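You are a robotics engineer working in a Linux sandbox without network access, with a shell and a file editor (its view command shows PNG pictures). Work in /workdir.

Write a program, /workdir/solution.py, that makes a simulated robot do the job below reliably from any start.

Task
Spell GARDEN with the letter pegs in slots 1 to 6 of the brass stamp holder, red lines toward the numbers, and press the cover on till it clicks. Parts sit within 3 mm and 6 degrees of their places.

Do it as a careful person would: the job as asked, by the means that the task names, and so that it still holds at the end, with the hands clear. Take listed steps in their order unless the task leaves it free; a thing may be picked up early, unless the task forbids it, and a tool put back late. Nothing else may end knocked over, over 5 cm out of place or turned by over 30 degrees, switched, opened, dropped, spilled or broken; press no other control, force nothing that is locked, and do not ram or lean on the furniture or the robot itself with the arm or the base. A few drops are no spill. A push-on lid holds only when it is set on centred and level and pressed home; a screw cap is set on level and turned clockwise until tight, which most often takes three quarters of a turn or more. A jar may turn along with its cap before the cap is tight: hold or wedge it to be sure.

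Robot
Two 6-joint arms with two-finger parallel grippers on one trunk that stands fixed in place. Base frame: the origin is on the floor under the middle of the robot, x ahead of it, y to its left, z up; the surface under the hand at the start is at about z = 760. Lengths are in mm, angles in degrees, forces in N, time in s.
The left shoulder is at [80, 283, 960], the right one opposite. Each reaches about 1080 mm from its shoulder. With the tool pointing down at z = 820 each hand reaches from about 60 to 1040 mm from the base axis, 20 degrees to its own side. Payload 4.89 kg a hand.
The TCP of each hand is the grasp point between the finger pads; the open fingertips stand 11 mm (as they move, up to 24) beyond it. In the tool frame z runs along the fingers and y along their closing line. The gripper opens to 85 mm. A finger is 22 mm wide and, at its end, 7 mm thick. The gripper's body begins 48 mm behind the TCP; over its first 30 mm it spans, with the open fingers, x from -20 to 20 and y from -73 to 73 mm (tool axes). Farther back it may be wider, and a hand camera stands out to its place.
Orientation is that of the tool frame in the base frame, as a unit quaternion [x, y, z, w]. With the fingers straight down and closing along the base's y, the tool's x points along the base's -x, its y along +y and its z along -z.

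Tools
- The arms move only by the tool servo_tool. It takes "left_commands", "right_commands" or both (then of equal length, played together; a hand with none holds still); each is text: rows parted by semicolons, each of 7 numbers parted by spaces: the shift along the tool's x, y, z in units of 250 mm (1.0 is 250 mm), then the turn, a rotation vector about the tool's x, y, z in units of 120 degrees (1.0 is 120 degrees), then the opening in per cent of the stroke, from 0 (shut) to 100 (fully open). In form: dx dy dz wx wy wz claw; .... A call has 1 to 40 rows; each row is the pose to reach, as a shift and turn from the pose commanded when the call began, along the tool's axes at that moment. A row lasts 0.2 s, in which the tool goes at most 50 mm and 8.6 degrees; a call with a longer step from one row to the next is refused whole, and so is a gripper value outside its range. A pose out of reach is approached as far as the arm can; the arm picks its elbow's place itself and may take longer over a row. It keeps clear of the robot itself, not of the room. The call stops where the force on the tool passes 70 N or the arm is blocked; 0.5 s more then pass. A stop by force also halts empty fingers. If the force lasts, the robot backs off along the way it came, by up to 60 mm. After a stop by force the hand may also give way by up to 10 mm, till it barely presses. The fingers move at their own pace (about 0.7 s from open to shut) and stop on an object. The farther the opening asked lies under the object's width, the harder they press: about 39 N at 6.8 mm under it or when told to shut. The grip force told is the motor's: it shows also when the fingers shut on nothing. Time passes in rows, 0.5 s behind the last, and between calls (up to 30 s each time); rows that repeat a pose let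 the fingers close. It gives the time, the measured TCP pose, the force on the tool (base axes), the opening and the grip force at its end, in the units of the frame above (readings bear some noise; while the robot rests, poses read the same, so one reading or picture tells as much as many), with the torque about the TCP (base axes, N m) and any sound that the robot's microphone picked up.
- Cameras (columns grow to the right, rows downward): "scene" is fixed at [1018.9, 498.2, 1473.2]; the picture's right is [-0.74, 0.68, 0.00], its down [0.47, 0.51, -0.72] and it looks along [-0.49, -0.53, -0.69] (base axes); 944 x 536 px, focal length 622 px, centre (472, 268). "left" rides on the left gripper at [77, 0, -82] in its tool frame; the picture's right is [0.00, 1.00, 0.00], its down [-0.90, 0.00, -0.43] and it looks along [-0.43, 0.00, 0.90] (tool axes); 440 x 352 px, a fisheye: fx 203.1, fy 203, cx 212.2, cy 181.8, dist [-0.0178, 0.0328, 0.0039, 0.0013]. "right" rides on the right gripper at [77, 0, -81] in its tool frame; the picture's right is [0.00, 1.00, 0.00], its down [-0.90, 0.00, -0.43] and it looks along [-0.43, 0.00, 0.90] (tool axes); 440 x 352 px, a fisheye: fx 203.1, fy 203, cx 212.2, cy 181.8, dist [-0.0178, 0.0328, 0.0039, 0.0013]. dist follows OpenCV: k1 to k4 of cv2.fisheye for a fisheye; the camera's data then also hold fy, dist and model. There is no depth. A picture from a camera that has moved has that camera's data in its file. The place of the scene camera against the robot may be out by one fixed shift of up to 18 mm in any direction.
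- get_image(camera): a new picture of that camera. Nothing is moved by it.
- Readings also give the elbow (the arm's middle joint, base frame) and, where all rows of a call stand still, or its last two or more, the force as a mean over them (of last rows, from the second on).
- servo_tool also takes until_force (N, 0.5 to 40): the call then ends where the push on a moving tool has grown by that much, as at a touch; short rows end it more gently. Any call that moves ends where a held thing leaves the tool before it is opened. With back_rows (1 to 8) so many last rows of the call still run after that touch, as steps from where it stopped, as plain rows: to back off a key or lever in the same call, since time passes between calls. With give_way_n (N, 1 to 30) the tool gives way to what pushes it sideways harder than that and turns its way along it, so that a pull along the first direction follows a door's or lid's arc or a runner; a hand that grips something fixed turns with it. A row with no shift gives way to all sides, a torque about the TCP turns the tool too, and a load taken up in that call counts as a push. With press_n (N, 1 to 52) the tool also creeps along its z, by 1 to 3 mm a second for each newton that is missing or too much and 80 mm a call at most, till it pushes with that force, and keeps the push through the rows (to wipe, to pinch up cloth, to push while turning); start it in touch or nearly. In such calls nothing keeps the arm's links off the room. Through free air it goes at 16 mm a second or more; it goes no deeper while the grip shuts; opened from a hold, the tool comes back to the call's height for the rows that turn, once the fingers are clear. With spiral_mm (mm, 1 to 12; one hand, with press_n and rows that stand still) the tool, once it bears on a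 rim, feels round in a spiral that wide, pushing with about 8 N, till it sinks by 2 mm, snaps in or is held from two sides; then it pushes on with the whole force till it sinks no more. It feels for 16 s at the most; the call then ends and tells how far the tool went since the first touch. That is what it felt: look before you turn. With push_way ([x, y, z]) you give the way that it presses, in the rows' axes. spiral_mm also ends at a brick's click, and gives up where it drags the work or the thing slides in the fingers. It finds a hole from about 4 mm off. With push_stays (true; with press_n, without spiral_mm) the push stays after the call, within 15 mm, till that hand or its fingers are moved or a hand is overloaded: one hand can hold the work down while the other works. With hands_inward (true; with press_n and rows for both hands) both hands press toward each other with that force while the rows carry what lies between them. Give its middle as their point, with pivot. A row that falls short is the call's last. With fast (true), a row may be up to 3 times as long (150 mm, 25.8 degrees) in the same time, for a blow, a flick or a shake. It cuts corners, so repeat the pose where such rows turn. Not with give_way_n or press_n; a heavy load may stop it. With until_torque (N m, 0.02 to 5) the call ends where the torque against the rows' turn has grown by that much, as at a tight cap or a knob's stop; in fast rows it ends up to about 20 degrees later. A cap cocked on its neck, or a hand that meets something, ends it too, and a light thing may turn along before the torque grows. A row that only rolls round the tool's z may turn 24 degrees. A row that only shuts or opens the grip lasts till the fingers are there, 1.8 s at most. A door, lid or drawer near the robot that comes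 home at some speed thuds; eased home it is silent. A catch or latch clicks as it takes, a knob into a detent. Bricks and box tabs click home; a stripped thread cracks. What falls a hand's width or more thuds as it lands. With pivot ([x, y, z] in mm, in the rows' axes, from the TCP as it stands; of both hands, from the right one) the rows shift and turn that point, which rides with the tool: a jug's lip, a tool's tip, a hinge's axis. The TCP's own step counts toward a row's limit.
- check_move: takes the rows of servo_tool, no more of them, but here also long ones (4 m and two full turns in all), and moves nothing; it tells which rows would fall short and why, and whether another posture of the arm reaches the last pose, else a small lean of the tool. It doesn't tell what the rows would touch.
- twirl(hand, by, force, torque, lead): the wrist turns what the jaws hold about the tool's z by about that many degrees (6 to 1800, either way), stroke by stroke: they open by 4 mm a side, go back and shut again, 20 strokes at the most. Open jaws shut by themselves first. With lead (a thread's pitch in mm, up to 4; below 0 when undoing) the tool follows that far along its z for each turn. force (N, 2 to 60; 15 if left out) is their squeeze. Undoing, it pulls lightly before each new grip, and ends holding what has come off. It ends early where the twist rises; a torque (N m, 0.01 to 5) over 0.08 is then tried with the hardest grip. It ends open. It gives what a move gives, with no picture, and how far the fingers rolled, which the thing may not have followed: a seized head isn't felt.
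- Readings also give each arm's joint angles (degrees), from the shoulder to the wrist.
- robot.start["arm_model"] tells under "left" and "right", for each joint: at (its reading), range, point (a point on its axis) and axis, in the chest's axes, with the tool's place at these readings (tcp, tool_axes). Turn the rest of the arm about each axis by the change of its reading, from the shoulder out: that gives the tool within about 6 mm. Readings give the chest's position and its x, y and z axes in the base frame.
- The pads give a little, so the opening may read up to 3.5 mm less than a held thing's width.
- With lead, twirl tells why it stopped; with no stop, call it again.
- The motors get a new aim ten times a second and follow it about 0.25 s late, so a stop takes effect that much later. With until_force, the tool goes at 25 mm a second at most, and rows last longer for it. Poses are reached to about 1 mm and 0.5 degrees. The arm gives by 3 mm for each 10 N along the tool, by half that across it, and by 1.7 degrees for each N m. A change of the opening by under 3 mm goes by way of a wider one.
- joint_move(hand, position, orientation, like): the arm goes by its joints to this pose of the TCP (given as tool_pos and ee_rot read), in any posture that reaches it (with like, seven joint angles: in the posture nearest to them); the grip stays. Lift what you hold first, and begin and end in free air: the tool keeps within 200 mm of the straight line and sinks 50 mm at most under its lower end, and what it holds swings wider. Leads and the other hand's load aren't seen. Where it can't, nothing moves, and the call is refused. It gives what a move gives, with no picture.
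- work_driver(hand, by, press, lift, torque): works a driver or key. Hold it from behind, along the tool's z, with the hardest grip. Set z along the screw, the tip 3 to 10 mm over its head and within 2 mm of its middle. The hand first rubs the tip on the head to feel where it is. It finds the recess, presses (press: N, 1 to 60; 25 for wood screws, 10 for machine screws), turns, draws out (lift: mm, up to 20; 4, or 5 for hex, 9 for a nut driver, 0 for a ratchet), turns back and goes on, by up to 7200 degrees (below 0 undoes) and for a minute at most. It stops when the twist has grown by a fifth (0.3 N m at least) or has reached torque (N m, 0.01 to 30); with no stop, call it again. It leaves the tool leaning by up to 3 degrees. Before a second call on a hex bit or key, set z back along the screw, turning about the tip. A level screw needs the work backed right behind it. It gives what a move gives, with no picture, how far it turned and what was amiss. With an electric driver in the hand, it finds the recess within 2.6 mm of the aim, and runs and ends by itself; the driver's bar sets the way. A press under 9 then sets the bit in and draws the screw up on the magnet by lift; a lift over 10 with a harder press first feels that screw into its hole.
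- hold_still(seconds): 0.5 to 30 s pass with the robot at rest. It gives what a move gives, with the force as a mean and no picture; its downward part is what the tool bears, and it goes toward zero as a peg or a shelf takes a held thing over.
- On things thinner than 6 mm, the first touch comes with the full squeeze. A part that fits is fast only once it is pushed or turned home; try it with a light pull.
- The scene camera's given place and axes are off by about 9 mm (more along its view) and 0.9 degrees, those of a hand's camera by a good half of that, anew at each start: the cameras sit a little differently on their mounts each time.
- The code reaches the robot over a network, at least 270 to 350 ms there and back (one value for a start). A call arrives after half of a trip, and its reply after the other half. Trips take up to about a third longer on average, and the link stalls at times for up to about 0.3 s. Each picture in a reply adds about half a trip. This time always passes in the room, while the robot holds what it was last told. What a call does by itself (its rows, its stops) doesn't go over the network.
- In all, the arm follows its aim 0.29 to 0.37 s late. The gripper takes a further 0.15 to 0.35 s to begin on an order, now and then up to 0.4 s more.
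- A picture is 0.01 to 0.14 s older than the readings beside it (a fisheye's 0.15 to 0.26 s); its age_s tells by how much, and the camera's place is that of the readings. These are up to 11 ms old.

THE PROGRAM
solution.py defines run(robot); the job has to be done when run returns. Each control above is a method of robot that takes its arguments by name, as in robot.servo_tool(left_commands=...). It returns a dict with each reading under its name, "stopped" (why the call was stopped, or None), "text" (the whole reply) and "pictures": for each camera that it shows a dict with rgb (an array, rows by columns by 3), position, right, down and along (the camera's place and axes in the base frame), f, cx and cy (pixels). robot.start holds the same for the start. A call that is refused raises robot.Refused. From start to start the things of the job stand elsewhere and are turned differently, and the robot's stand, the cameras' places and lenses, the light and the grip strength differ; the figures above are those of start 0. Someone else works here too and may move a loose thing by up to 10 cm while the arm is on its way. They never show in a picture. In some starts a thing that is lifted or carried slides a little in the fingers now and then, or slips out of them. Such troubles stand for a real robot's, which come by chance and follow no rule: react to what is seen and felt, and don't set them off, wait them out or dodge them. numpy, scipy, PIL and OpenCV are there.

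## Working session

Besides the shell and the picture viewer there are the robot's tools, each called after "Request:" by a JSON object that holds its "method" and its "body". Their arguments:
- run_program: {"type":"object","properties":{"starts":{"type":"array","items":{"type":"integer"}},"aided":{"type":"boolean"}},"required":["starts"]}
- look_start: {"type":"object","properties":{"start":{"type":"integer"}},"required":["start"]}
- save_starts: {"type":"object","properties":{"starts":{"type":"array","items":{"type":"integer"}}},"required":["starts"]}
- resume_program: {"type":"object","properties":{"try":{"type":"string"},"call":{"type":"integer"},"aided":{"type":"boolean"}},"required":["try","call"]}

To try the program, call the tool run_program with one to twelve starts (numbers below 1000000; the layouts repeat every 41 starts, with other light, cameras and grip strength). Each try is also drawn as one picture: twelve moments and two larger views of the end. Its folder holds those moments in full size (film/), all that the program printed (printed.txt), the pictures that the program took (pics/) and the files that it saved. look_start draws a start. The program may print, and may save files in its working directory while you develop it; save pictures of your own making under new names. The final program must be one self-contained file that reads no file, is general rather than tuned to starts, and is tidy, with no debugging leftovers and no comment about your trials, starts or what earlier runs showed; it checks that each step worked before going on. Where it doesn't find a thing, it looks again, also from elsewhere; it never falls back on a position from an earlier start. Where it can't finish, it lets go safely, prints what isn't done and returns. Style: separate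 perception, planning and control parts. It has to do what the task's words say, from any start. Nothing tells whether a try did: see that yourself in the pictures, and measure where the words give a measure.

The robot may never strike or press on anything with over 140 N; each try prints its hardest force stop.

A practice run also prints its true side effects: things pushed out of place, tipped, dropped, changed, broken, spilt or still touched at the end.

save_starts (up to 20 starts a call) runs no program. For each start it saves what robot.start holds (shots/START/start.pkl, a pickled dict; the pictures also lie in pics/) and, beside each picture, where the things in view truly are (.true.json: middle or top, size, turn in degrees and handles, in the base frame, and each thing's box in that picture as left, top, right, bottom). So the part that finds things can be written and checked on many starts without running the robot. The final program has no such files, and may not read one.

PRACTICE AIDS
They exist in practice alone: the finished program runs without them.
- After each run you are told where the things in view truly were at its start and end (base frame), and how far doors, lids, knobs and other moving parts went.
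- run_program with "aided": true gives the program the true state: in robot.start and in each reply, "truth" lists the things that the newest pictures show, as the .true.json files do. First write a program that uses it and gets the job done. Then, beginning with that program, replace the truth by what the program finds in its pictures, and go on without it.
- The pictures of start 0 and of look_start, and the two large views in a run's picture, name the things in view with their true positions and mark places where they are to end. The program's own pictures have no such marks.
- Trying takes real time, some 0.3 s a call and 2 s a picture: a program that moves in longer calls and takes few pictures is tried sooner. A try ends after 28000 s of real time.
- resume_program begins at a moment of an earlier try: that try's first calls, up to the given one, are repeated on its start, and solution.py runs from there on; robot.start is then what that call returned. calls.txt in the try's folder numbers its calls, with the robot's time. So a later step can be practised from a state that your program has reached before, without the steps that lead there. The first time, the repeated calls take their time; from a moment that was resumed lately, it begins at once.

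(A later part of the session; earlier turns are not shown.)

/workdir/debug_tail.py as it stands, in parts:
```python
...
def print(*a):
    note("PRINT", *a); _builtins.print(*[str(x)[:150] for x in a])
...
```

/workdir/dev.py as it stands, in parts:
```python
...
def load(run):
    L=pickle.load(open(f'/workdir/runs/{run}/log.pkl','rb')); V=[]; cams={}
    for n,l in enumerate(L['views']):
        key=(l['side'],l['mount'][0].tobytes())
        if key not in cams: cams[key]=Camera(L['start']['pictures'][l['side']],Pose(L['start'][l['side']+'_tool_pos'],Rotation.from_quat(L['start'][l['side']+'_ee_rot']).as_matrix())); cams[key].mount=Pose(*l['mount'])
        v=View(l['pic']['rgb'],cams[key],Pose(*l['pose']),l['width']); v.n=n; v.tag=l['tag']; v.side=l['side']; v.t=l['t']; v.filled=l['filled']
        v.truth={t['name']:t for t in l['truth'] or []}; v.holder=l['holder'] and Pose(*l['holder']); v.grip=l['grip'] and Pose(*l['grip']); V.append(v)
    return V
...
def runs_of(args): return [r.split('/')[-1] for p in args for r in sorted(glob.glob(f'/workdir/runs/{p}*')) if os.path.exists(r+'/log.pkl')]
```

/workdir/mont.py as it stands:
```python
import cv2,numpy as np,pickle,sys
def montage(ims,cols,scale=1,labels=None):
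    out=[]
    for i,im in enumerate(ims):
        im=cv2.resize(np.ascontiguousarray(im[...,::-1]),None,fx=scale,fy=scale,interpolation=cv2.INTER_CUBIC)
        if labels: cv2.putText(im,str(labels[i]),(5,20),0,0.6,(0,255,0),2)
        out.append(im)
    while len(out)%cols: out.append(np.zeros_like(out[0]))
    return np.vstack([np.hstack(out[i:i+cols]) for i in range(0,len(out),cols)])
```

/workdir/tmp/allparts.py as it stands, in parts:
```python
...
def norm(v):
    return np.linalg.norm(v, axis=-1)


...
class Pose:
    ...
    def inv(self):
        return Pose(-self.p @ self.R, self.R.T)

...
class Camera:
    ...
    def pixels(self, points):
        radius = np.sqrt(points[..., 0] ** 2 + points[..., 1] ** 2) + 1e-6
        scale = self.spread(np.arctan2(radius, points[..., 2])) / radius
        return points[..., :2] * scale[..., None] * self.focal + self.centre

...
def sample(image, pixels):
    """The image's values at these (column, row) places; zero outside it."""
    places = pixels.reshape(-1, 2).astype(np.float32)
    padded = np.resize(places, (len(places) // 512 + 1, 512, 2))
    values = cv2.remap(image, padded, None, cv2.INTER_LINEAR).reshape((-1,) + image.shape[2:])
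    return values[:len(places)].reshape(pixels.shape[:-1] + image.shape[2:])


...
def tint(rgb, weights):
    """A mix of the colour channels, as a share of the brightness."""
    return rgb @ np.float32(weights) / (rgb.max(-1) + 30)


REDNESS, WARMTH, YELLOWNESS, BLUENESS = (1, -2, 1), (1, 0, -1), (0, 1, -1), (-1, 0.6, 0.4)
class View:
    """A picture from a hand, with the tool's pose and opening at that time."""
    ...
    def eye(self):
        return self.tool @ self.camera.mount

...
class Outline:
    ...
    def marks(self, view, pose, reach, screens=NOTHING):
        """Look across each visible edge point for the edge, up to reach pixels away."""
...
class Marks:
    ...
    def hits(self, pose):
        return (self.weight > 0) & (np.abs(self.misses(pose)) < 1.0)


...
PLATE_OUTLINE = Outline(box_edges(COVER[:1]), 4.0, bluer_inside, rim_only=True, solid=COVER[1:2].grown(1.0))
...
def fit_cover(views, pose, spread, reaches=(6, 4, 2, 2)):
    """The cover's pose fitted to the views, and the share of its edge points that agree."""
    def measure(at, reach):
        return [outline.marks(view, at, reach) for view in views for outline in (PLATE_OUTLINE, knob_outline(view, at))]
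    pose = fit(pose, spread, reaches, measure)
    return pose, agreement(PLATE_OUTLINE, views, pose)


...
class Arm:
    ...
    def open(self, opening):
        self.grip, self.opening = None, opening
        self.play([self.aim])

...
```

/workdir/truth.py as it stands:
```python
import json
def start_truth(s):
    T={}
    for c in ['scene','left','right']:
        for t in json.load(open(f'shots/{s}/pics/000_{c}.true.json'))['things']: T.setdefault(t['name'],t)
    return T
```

View /workdir/tmp/a.png

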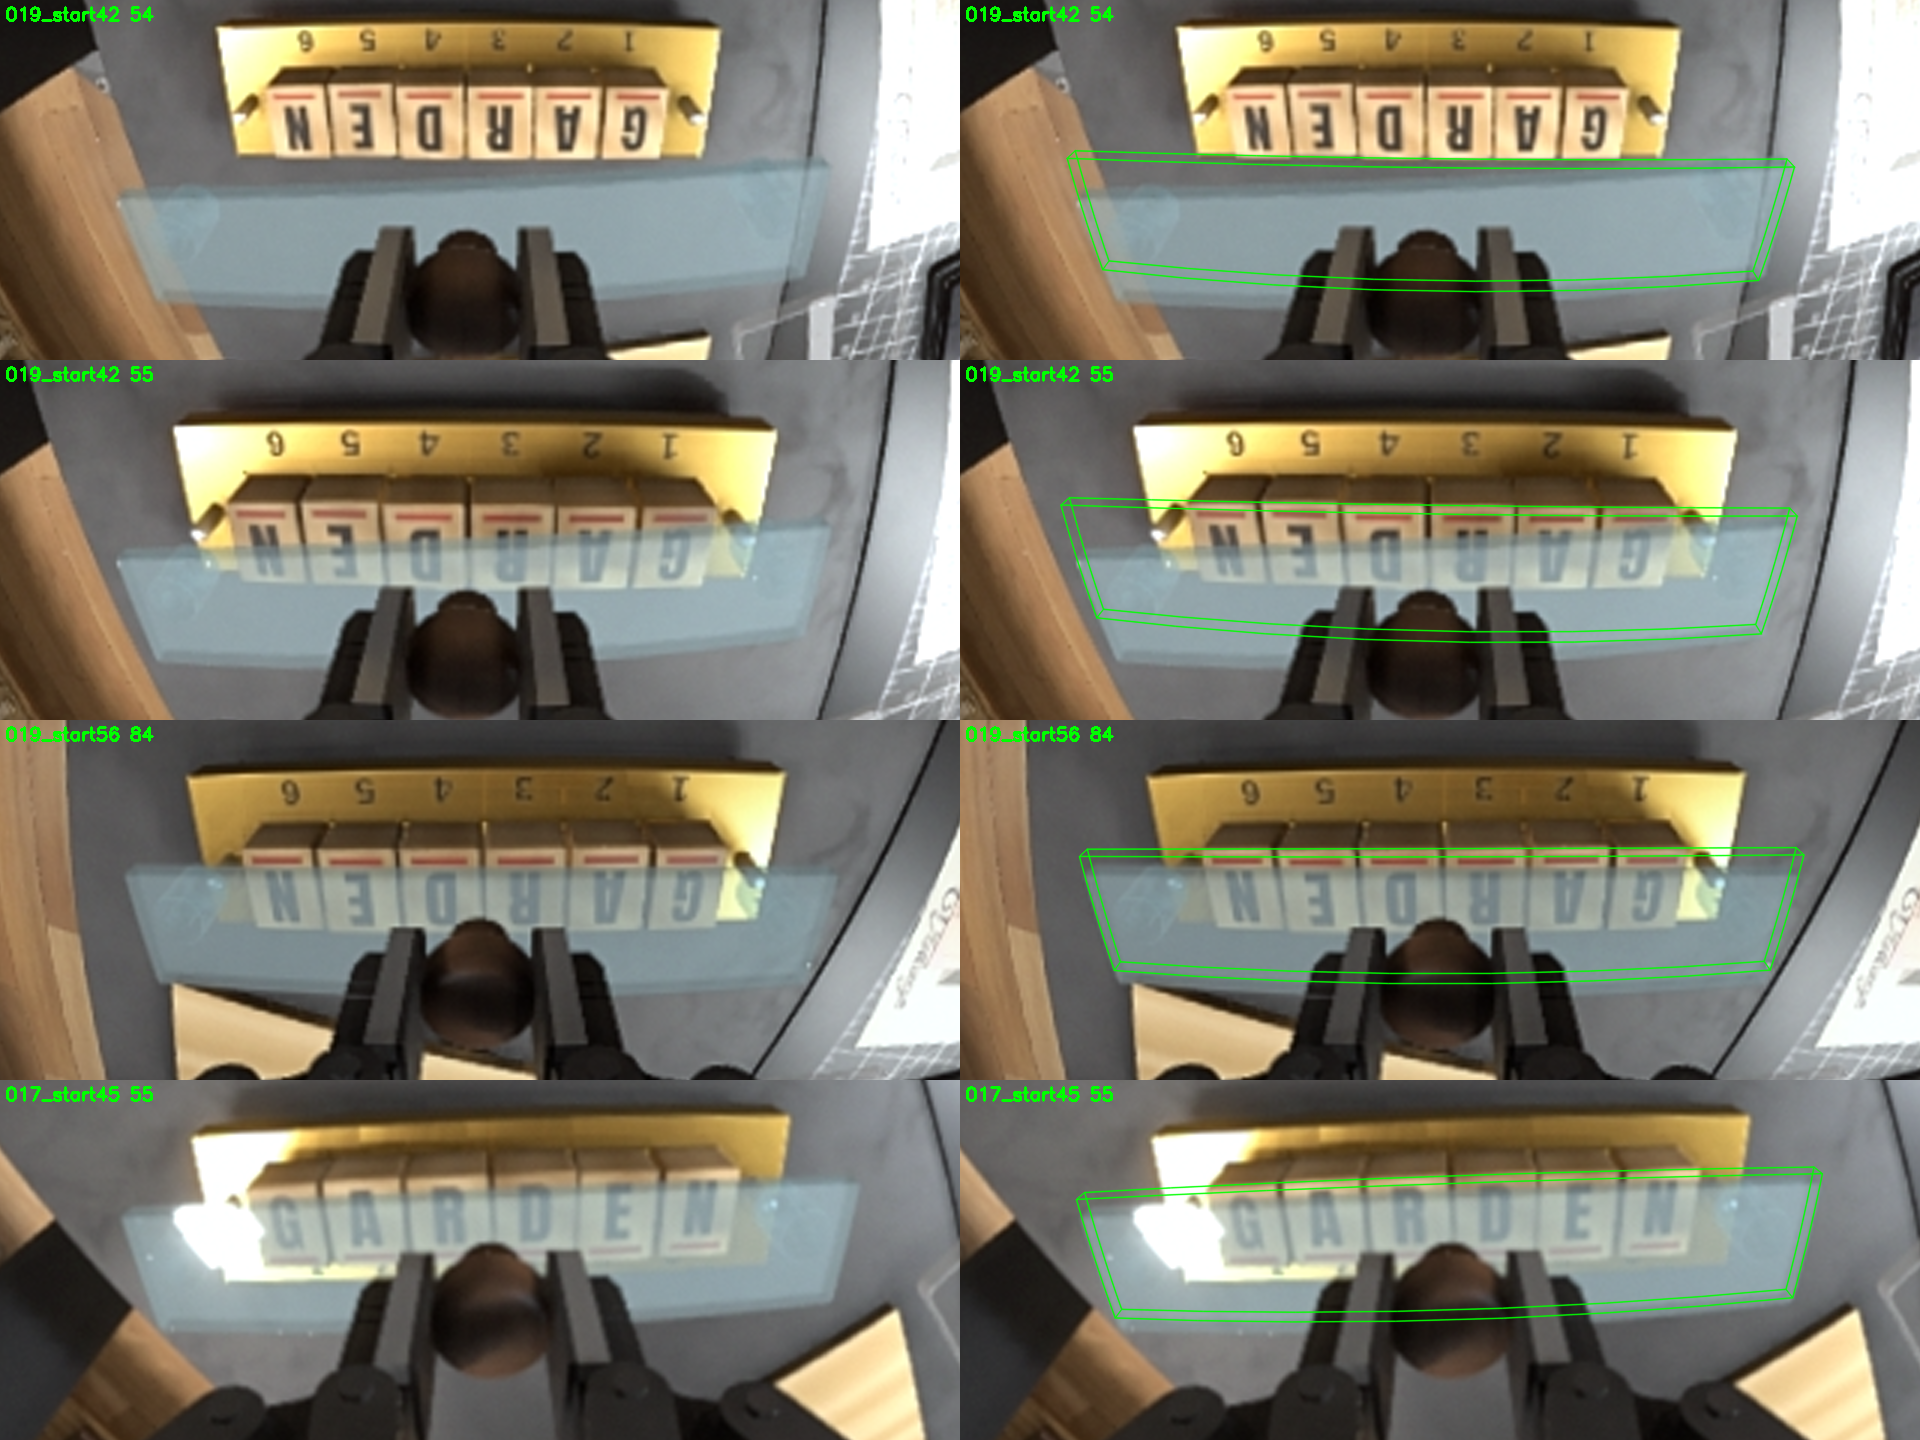

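```bash
cd /workdir && cat > t42.py <<'E'
from dev import *
D=[]; cases=[]
for run in runs_of(['013','014','017','019']):
    V=load(run); I=[];O=[]
    for v in V:
        if 'sight_cover' in v.tag or 'pick_cover' in v.tag or 'examine_cover' in v.tag:
            t=v.truth.get('clear cover')
            if not t: continue
            v2=View.__new__(View); v2.__dict__.update({k:v.__dict__[k] for k in('camera','tool','gripper','rgb','n','tag','grip')}); v2.true=t; v2.run=run; cases.append(v2)
            if 'sight_cover' not in v.tag: continue
            pose,share=fit_cover([v],v.tool@v.grip.inv(),[1,1.5,1,0,1.5,4])
            if norm(pose.p[:2]-t['centre'][:2])>1.8 or share<0.75: continue
            m=PLATE_OUTLINE.marks(v,pose,2.0); h=m.hits(pose)
            I.append(sample(v.rgb,m.pixels[h]-1.3*m.across[h])); O.append(sample(v.rgb,m.pixels[h]+1.5*m.across[h]))
    if not I: continue
    I,O=np.vstack(I),np.vstack(O)
    A=np.c_[O.reshape(-1,1),np.tile(np.eye(3),(len(O),1))]; x=np.linalg.lstsq(A,I.ravel(),rcond=None)[0]
    r=I-0.45*O
    print(run,len(I),'keep %.2f'%x[0],'adds',x[1:],'res %.1f'%np.std(A@x-I.ravel()),'r blue',np.percentile(tint(r,BLUENESS),[5,50,95]),'r G',np.percentile(r[:,1],[5,50,95]),'inner blue',np.percentile(tint(I,BLUENESS),[5,50,95]))
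pickle.dump(cases,open('tmp/cover_cases.pkl','wb')); print(len(cases))
E
python t42.py; ls -la tmp/cover_cases.pkl
```

```text
013_start0 124 keep 0.26 adds [108.71 118.43 117.08] res 16.5 r blue [0.03 0.11 0.16] r G [ 53.04  95.27 118.76] inner blue [-0.08  0.05  0.09]
013_start13 102 keep 0.13 adds [103.69 111.14 108.29] res 15.1 r blue [0.05 0.1  0.24] r G [ 27.76  73.93 109.15] inner blue [-0.07  0.04  0.1 ]
013_start36 144 keep 0.19 adds [ 93.45 102.05 101.93] res 14.2 r blue [0.07 0.1  0.15] r G [22.74 81.56 88.66] inner blue [-0.07  0.07  0.09]
014_start11 55 keep 0.38 adds [ 91.38 104.39 104.15] res 10.5 r blue [0.04 0.12 0.17] r G [ 76.47  95.64 114.26] inner blue [-0.08  0.01  0.1 ]
014_start9 114 keep 0.35 adds [75.03 84.78 82.19] res 15.7 r blue [0.03 0.1  0.16] r G [42.3  71.09 96.64] inner blue [-0.12  0.06  0.12]
017_start43 57 keep 0.50 adds [74.95 89.01 89.57] res 9.7 r blue [0.05 0.1  0.14] r G [ 79.09  95.1  115.17] inner blue [-0.07  0.07  0.1 ]
017_start45 49 keep 0.14 adds [126.93 134.39 126.91] res 31.9 r blue [0.   0.11 0.22] r G [ 47.92  91.68 172.69] inner blue [-0.13  0.01  0.12]
017_start47 108 keep 0.12 adds [108.1  115.56 111.86] res 27.8 r blue [0.04 0.11 0.28] r G [ 29.66  71.3  135.35] inner blue [-0.06  0.02  0.1 ]
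017_start49 104 keep 0.28 adds [100.76 109.51 108.06] res 13.7 r blue [0.04 0.1  0.14] r G [ 75.89  88.21 122.43] inner blue [-0.14  0.06  0.1 ]
017_start51 56 keep 0.22 adds [127.73 134.35 128.08] res 36.9 r blue [0.06 0.11 0.21] r G [ 16.16 107.14 143.57] inner blue [-0.12 -0.03  0.08]
017_start53 110 keep 0.45 adds [67.02 77.47 76.69] res 19.0 r blue [-0.01  0.1   0.14] r G [ 37.6   80.76 100.6 ] inner blue [-0.15  0.06  0.1 ]
017_start55 107 keep 0.23 adds [108.89 117.54 114.92] res 16.3 r blue [0.03 0.1  0.25] r G [ 59.48  89.22 113.48] inner blue [-0.09  0.05  0.08]
019_start42 59 keep -0.07 adds [131.89 138.95 133.67] res 13.3 r blue [0.1  0.13 0.37] r G [20.33 69.88 94.22] inner blue [-0.06  0.04  0.1 ]
019_start44 125 keep 0.15 adds [109.55 117.22 111.94] res 18.9 r blue [0.07 0.12 0.31] r G [25.86 76.94 96.14] inner blue [-0.07  0.    0.1 ]
019_start48 57 keep 0.32 adds [ 98.81 109.41 107.35] res 13.4 r blue [0.02 0.11 0.17] r G [ 66.42  90.83 106.54] inner blue [-0.06  0.02  0.1 ]
019_start56 54 keep 0.00 adds [103.03 108.81 106.72] res 17.1 r blue [0.09 0.14 0.29] r G [12.54 52.03 81.71] inner blue [-0.05  0.03  0.1 ]
019_start57 115 keep 0.30 adds [103.16 111.43 110.2 ] res 8.8 r blue [0.02 0.1  0.14] r G [ 73.62  94.5  105.37] inner blue [-0.1  -0.02  0.08]
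019_start58 115 keep 0.31 adds [102.6  115.2  116.62] res 17.1 r blue [0.04 0.12 0.2 ] r G [ 55.6   91.92 119.69] inner blue [-0.05  0.02  0.11]
019_start59 115 keep 0.01 adds [111.59 119.03 114.73] res 16.6 r blue [0.07 0.13 0.32] r G [ 15.83  63.29 103.57] inner blue [-0.04  0.04  0.1 ]
019_start60 56 keep 0.34 adds [71.55 80.45 80.03] res 10.3 r blue [0.03 0.1  0.14] r G [57.16 67.41 81.97] inner blue [-0.05  0.05  0.1 ]
019_start61 55 keep 0.38 adds [ 94.79 107.64 108.38] res 18.0 r blue [0.07 0.11 0.16] r G [ 67.2   94.1  127.37] inner blue [-0.08  0.08  0.1 ]
019_start62 105 keep 0.28 adds [115.24 124.81 124.9 ] res 11.4 r blue [0.01 0.1  0.15] r G [ 79.48 101.26 124.82] inner blue [-0.08  0.05  0.1 ]
019_start64 52 keep 0.35 adds [ 98.54 110.63 111.08] res 12.5 r blue [0.07 0.11 0.14] r G [ 81.8   95.3  114.53] inner blue [-0.07  0.07  0.1 ]
165
-rw-r--r-- 1 agent agent 411002138 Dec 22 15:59 tmp/cover_cases.pkl
```

```bash
cd /workdir && wc -l parts/* && cat build.sh && cat parts/a_geometry.py parts/b_shapes.py
```

```text
  155 parts/a_geometry.py
   64 parts/b_shapes.py
  271 parts/c_views.py
  163 parts/d_holder.py
  329 parts/e_pegs.py
  330 parts/f_planning.py
  106 parts/g_control.py
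  478 parts/h_job.py
 1896 total
#!/bin/bash
# build.sh [final]
cd /workdir; cat parts/[a-y]_*.py > solution.py; [ "$1" = final ] || cat debug_tail.py >> solution.py; python -m py_compile solution.py && wc -l solution.py
"""Spell GARDEN with letter pegs in the brass stamp holder and press the cover on.

Lengths are in mm, angles in degrees, forces in N. The parts of this file: geometry, shapes
of the things, perception, planning, control, and the job that ties them together.
"""
import itertools
from dataclasses import dataclass
from functools import cached_property, lru_cache

import cv2
import numpy as np
from scipy.spatial.transform import Rotation

WORD = "GARDEN"


# ======================================================================================
# Geometry
# ======================================================================================

UP = np.array([0.0, 0.0, 1.0])
DOWN = np.diag([-1.0, 1.0, -1.0])


def rot(vector):
    """The rotation matrix of a rotation vector."""
    return cv2.Rodrigues(np.radians(np.asarray(vector, float)))[0]


def rot_z(angle):
    return rot([0, 0, angle])


def turn_of(R):
    """The rotation vector of a rotation matrix."""
    return Rotation.from_matrix(R).as_rotvec(degrees=True)


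def norm(v):
    return np.linalg.norm(v, axis=-1)


def unit(v):
    return v / (norm(v)[..., None] + 1e-9)


def wrap(angle):
    return (angle + 180.0) % 360.0 - 180.0


def heading(v):
    return np.degrees(np.arctan2(v[1], v[0]))


def grid(*axes):
    """All combinations of the given coordinates, one point a row."""
    return np.stack(np.meshgrid(*axes, indexing="ij"), -1).reshape(-1, len(axes)).astype(float)


class Pose:
    """A rigid placement; calling it maps points from its own frame to the outer one."""

    def __init__(self, p=(0, 0, 0), R=None):
        self.p = np.array(p, float)
        self.R = np.eye(3) if R is None else np.array(R, float)

    def __matmul__(self, other):
        return Pose(self(other.p), self.R @ other.R)

    def __call__(self, points):
        return np.asarray(points, float) @ self.R.T + self.p

    def inv(self):
        return Pose(-self.p @ self.R, self.R.T)

    def shifted(self, shift):
        return Pose(self.p + shift, self.R)

    def at_height(self, z):
        return Pose([self.p[0], self.p[1], z], self.R)

    def nudged(self, step):
        """Shifted by step[:3] and turned about its own origin by step[3:], in outer axes."""
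        return Pose(self.p + step[:3], rot(step[3:]) @ self.R)

    def apart(self, other):
        """Distance and angle to another pose."""
        return norm(self.p - other.p), norm(turn_of(self.R @ other.R.T))

    @property
    def yaw(self):
        return heading(self.R[:, 0])


def is_at(pose, goal, distance=2.5, angle=5.0):
    return bool(np.all(np.array(pose.apart(goal)) <= [distance, angle]))


class Boxes:
    """A solid made of oriented boxes."""

    def __init__(self, centres, axes, halves):
        self.centres, self.axes, self.halves = centres, axes, halves

    @staticmethod
    def spanning(*spans):
        """Boxes along the axes, each given as (x0, x1, y0, y1, z0, z1)."""
        spans = np.array(spans, float).reshape(-1, 3, 2)
        return Boxes(spans.mean(2), np.tile(np.eye(3), (len(spans), 1, 1)), np.ptp(spans, axis=2) / 2)

    def __add__(self, other):
        return Boxes(np.r_[self.centres, other.centres], np.r_[self.axes, other.axes],
                     np.r_[self.halves, other.halves])

    def __getitem__(self, which):
        return Boxes(self.centres[which], self.axes[which], self.halves[which])

    def at(self, pose):
        return Boxes(pose(self.centres), self.axes @ pose.R.T, self.halves)

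    def grown(self, margin):
        return Boxes(self.centres, self.axes, self.halves + margin)

    @property
    def corners(self):
        return self.centres[:, None] + (grid(*[(-1, 1)] * 3) * self.halves[:, None]) @ self.axes

    def gap(self, other, enough=30.0):
        """The least separation from another solid, capped; below zero where they overlap."""
        offsets = other.centres - self.centres[:, None]
        i, j = np.nonzero(norm(offsets) < norm(self.halves)[:, None] + norm(other.halves) + enough)
        a, b = self.axes[i], other.axes[j]
        ways = np.concatenate([a, b, unit(np.cross(a[:, :, None], b[:, None]).reshape(-1, 9, 3))], 1)
        extents = np.concatenate([a * self.halves[i, :, None], b * other.halves[j, :, None]], 1)
        gaps = np.abs(ways @ offsets[i, j, :, None])[..., 0] - np.abs(ways @ extents.transpose(0, 2, 1)).sum(2)
        return np.where(norm(ways) > 0.9, gaps, -np.inf).max(1).min(initial=enough)

    def hold(self, point):
        return (np.abs(self.axes @ (point - self.centres)[..., None])[..., 0] < self.halves).all(1).any()

    def hide(self, eye, points):
        """For each point: does the solid lie between it and the eye?"""
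        ways = points - eye
        hidden = np.zeros(ways.shape[:-1], bool)
        for centre, axes, half in zip(self.centres, self.axes, self.halves):
            enter, leave = 0.0, 1.0
            for axis, extent in zip(axes, half):
                speed = 1 / (ways @ axis + 1e-9)
                middle, span = (centre - eye) @ axis * speed, extent * np.abs(speed)
                enter, leave = np.maximum(enter, middle - span), np.minimum(leave, middle + span)
            hidden |= enter < leave
        return hidden


NOTHING = Boxes.spanning()


# ======================================================================================
# Shapes of the things and of the hand
# ======================================================================================

NOMINAL_TABLE = 760.0
BOARD_HEIGHT = 8.0

# Peg: origin in the middle of the letter face, x the way of reading, z out of the face.
PEG_LENGTH, HEAD_LENGTH = 37.0, 18.0
HEAD_SIZE = (21.0, 26.0)
PEG = Boxes.spanning((-10.5, 10.5, -13, 13, -HEAD_LENGTH, 0), (-9, 9, -11, 11, -PEG_LENGTH, -HEAD_LENGTH))
PEG_MIDDLE = np.array([0.0, 0.0, -PEG_LENGTH / 2])
RED_LINE = np.array([0.0, -9.5, 0.0])
RED_STRIPE = Boxes.spanning((-7, 7, -10.5, -8.5, -1, 0))
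RED_FOOT = np.array([0.0, 0.0, -PEG_LENGTH])
GLYPH_MIDDLE, GLYPH_HEIGHT, GLYPH_STROKE = 1.95, 15.9, 2.6
GLYPHS = {
    "G": [[(2.4, 3.9), (2.2, 5.6), (1.2, 6.7), (-1.3, 6.7), (-2.4, 5.2), (-2.4, -5.2), (-1.5, -6.8), (1.2, -6.8),
           (2.3, -5.3)], [(2.3, -8), (2.3, -0.2), (1.4, -0.2)]],
    "A": [[(-2.8, -8), (-1.1, 8)], [(2.8, -8), (1.1, 8)], [(-2, -4.2), (2, -4.2)]],
    "R": [[(-2.4, -8), (-2.4, 8)], [(-2.4, 6.8), (1.4, 6.8), (2.3, 5.7), (2.3, 2.5), (1.1, 0.8), (-2.4, 0.8)],
          [(1.1, 0.8), (2.2, -1.4), (2.3, -8)]],
    "D": [[(-2.4, -8), (-2.4, 8)], [(-2.4, 6.9), (0.8, 6.9), (2.4, 5.2), (2.4, -5), (0.8, -6.9), (-2.4, -6.9)]],
    "E": [[(-1.8, -8), (-1.8, 8)], [(-1.8, 6.8), (1.8, 6.8)], [(-1.8, 0.3), (1.3, 0.3)], [(-1.8, -6.8), (1.8, -6.8)]],
    "N": [[(-2.6, -8), (-2.6, 8)], [(-2.3, 8), (2.3, -8)], [(2.6, -8), (2.6, 8)]],
    "S": [[(2.3, 4.6), (2, 5.9), (0.8, 6.8), (-0.9, 6.8), (-2.1, 5.6), (-2.2, 3), (2.2, -2), (2.3, -5.3), (1.2, -6.8),
           (-1, -6.8), (-2.3, -5.5), (-2.3, -3.4)]],
    "T": [[(-2.3, 6.7), (2.3, 6.7)], [(0, 6.7), (0, -8)]],
    "B": [[(-2.5, -8), (-2.5, 8)], [(-2.5, 6.9), (1, 6.9), (2.2, 5.8), (2.1, 2.7), (1.1, 0.9), (-2.5, 0.9)],
          [(1.1, 0.9), (2.5, -1.5), (2.5, -5.3), (0.9, -6.9), (-2.5, -6.9)]],
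}

# Holder: origin on the top face in the middle of the slots, x from slot 1 to 6, numbers at -y.
HOLDER_HEIGHT, SLOT_PITCH, SEATED_HEIGHT = 20.0, 22.0, 18.0
HOLDER = Boxes.spanning((-88, 88, -28, 22, -HOLDER_HEIGHT, 0), (-81, -74, -3.5, 3.5, 0, 15), (74, 81, -3.5, 3.5, 0, 15))

# Cover: origin on the top of the plate under the knob, x along the plate.
PLATE_HEIGHT, KNOB_RADIUS = 24.0, 12.0
KNOB = np.array([0.0, 0.0, 16.5])
COVER = Boxes.spanning((-87, 87, -17, 17, -4, 0), (-12, 12, -12, 12, 0, 26),
                       (-84, -71, -6.5, 6.5, -PLATE_HEIGHT, -4), (71, 84, -6.5, 6.5, -PLATE_HEIGHT, -4))


def seat(slot):
    """The pose of a seated peg in the holder's frame; slots count from 0."""
    return Pose([(slot - 2.5) * SLOT_PITCH, 0, SEATED_HEIGHT])


def fingertip(opening):
    """How far the fingertips stand beyond the TCP: the fingers swing on links."""
    return np.sqrt(57.5 ** 2 - (opening / 2 - 5.5) ** 2) - 33.0


@lru_cache(maxsize=None)
def hand(opening):
    """The gripper with its camera in the tool frame; the first four boxes are the fingers."""
    tip, pad = fingertip(opening), opening / 2
    fingers = [(-11, 11, pad, pad + 7.5, tip - 40, tip), (-8, 8, pad + 7, pad + 14, tip - 40, tip - 6)]
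    links = [(-20, 20, pad, pad + 33, tip - 62, tip - 38)]
    mirrored = [(x0, x1, s * y0, s * y1, z0, z1) for x0, x1, y0, y1, z0, z1 in fingers + links for s in (-1, 1)]
    return Boxes.spanning(*mirrored, (-20, 20, -73, 73, -90, -48), (-38, 38, -45, 45, -230, -78),
                          (-56, -28, -20, 20, -112, -72), (30, 95, -16, 16, -112, -66))
```

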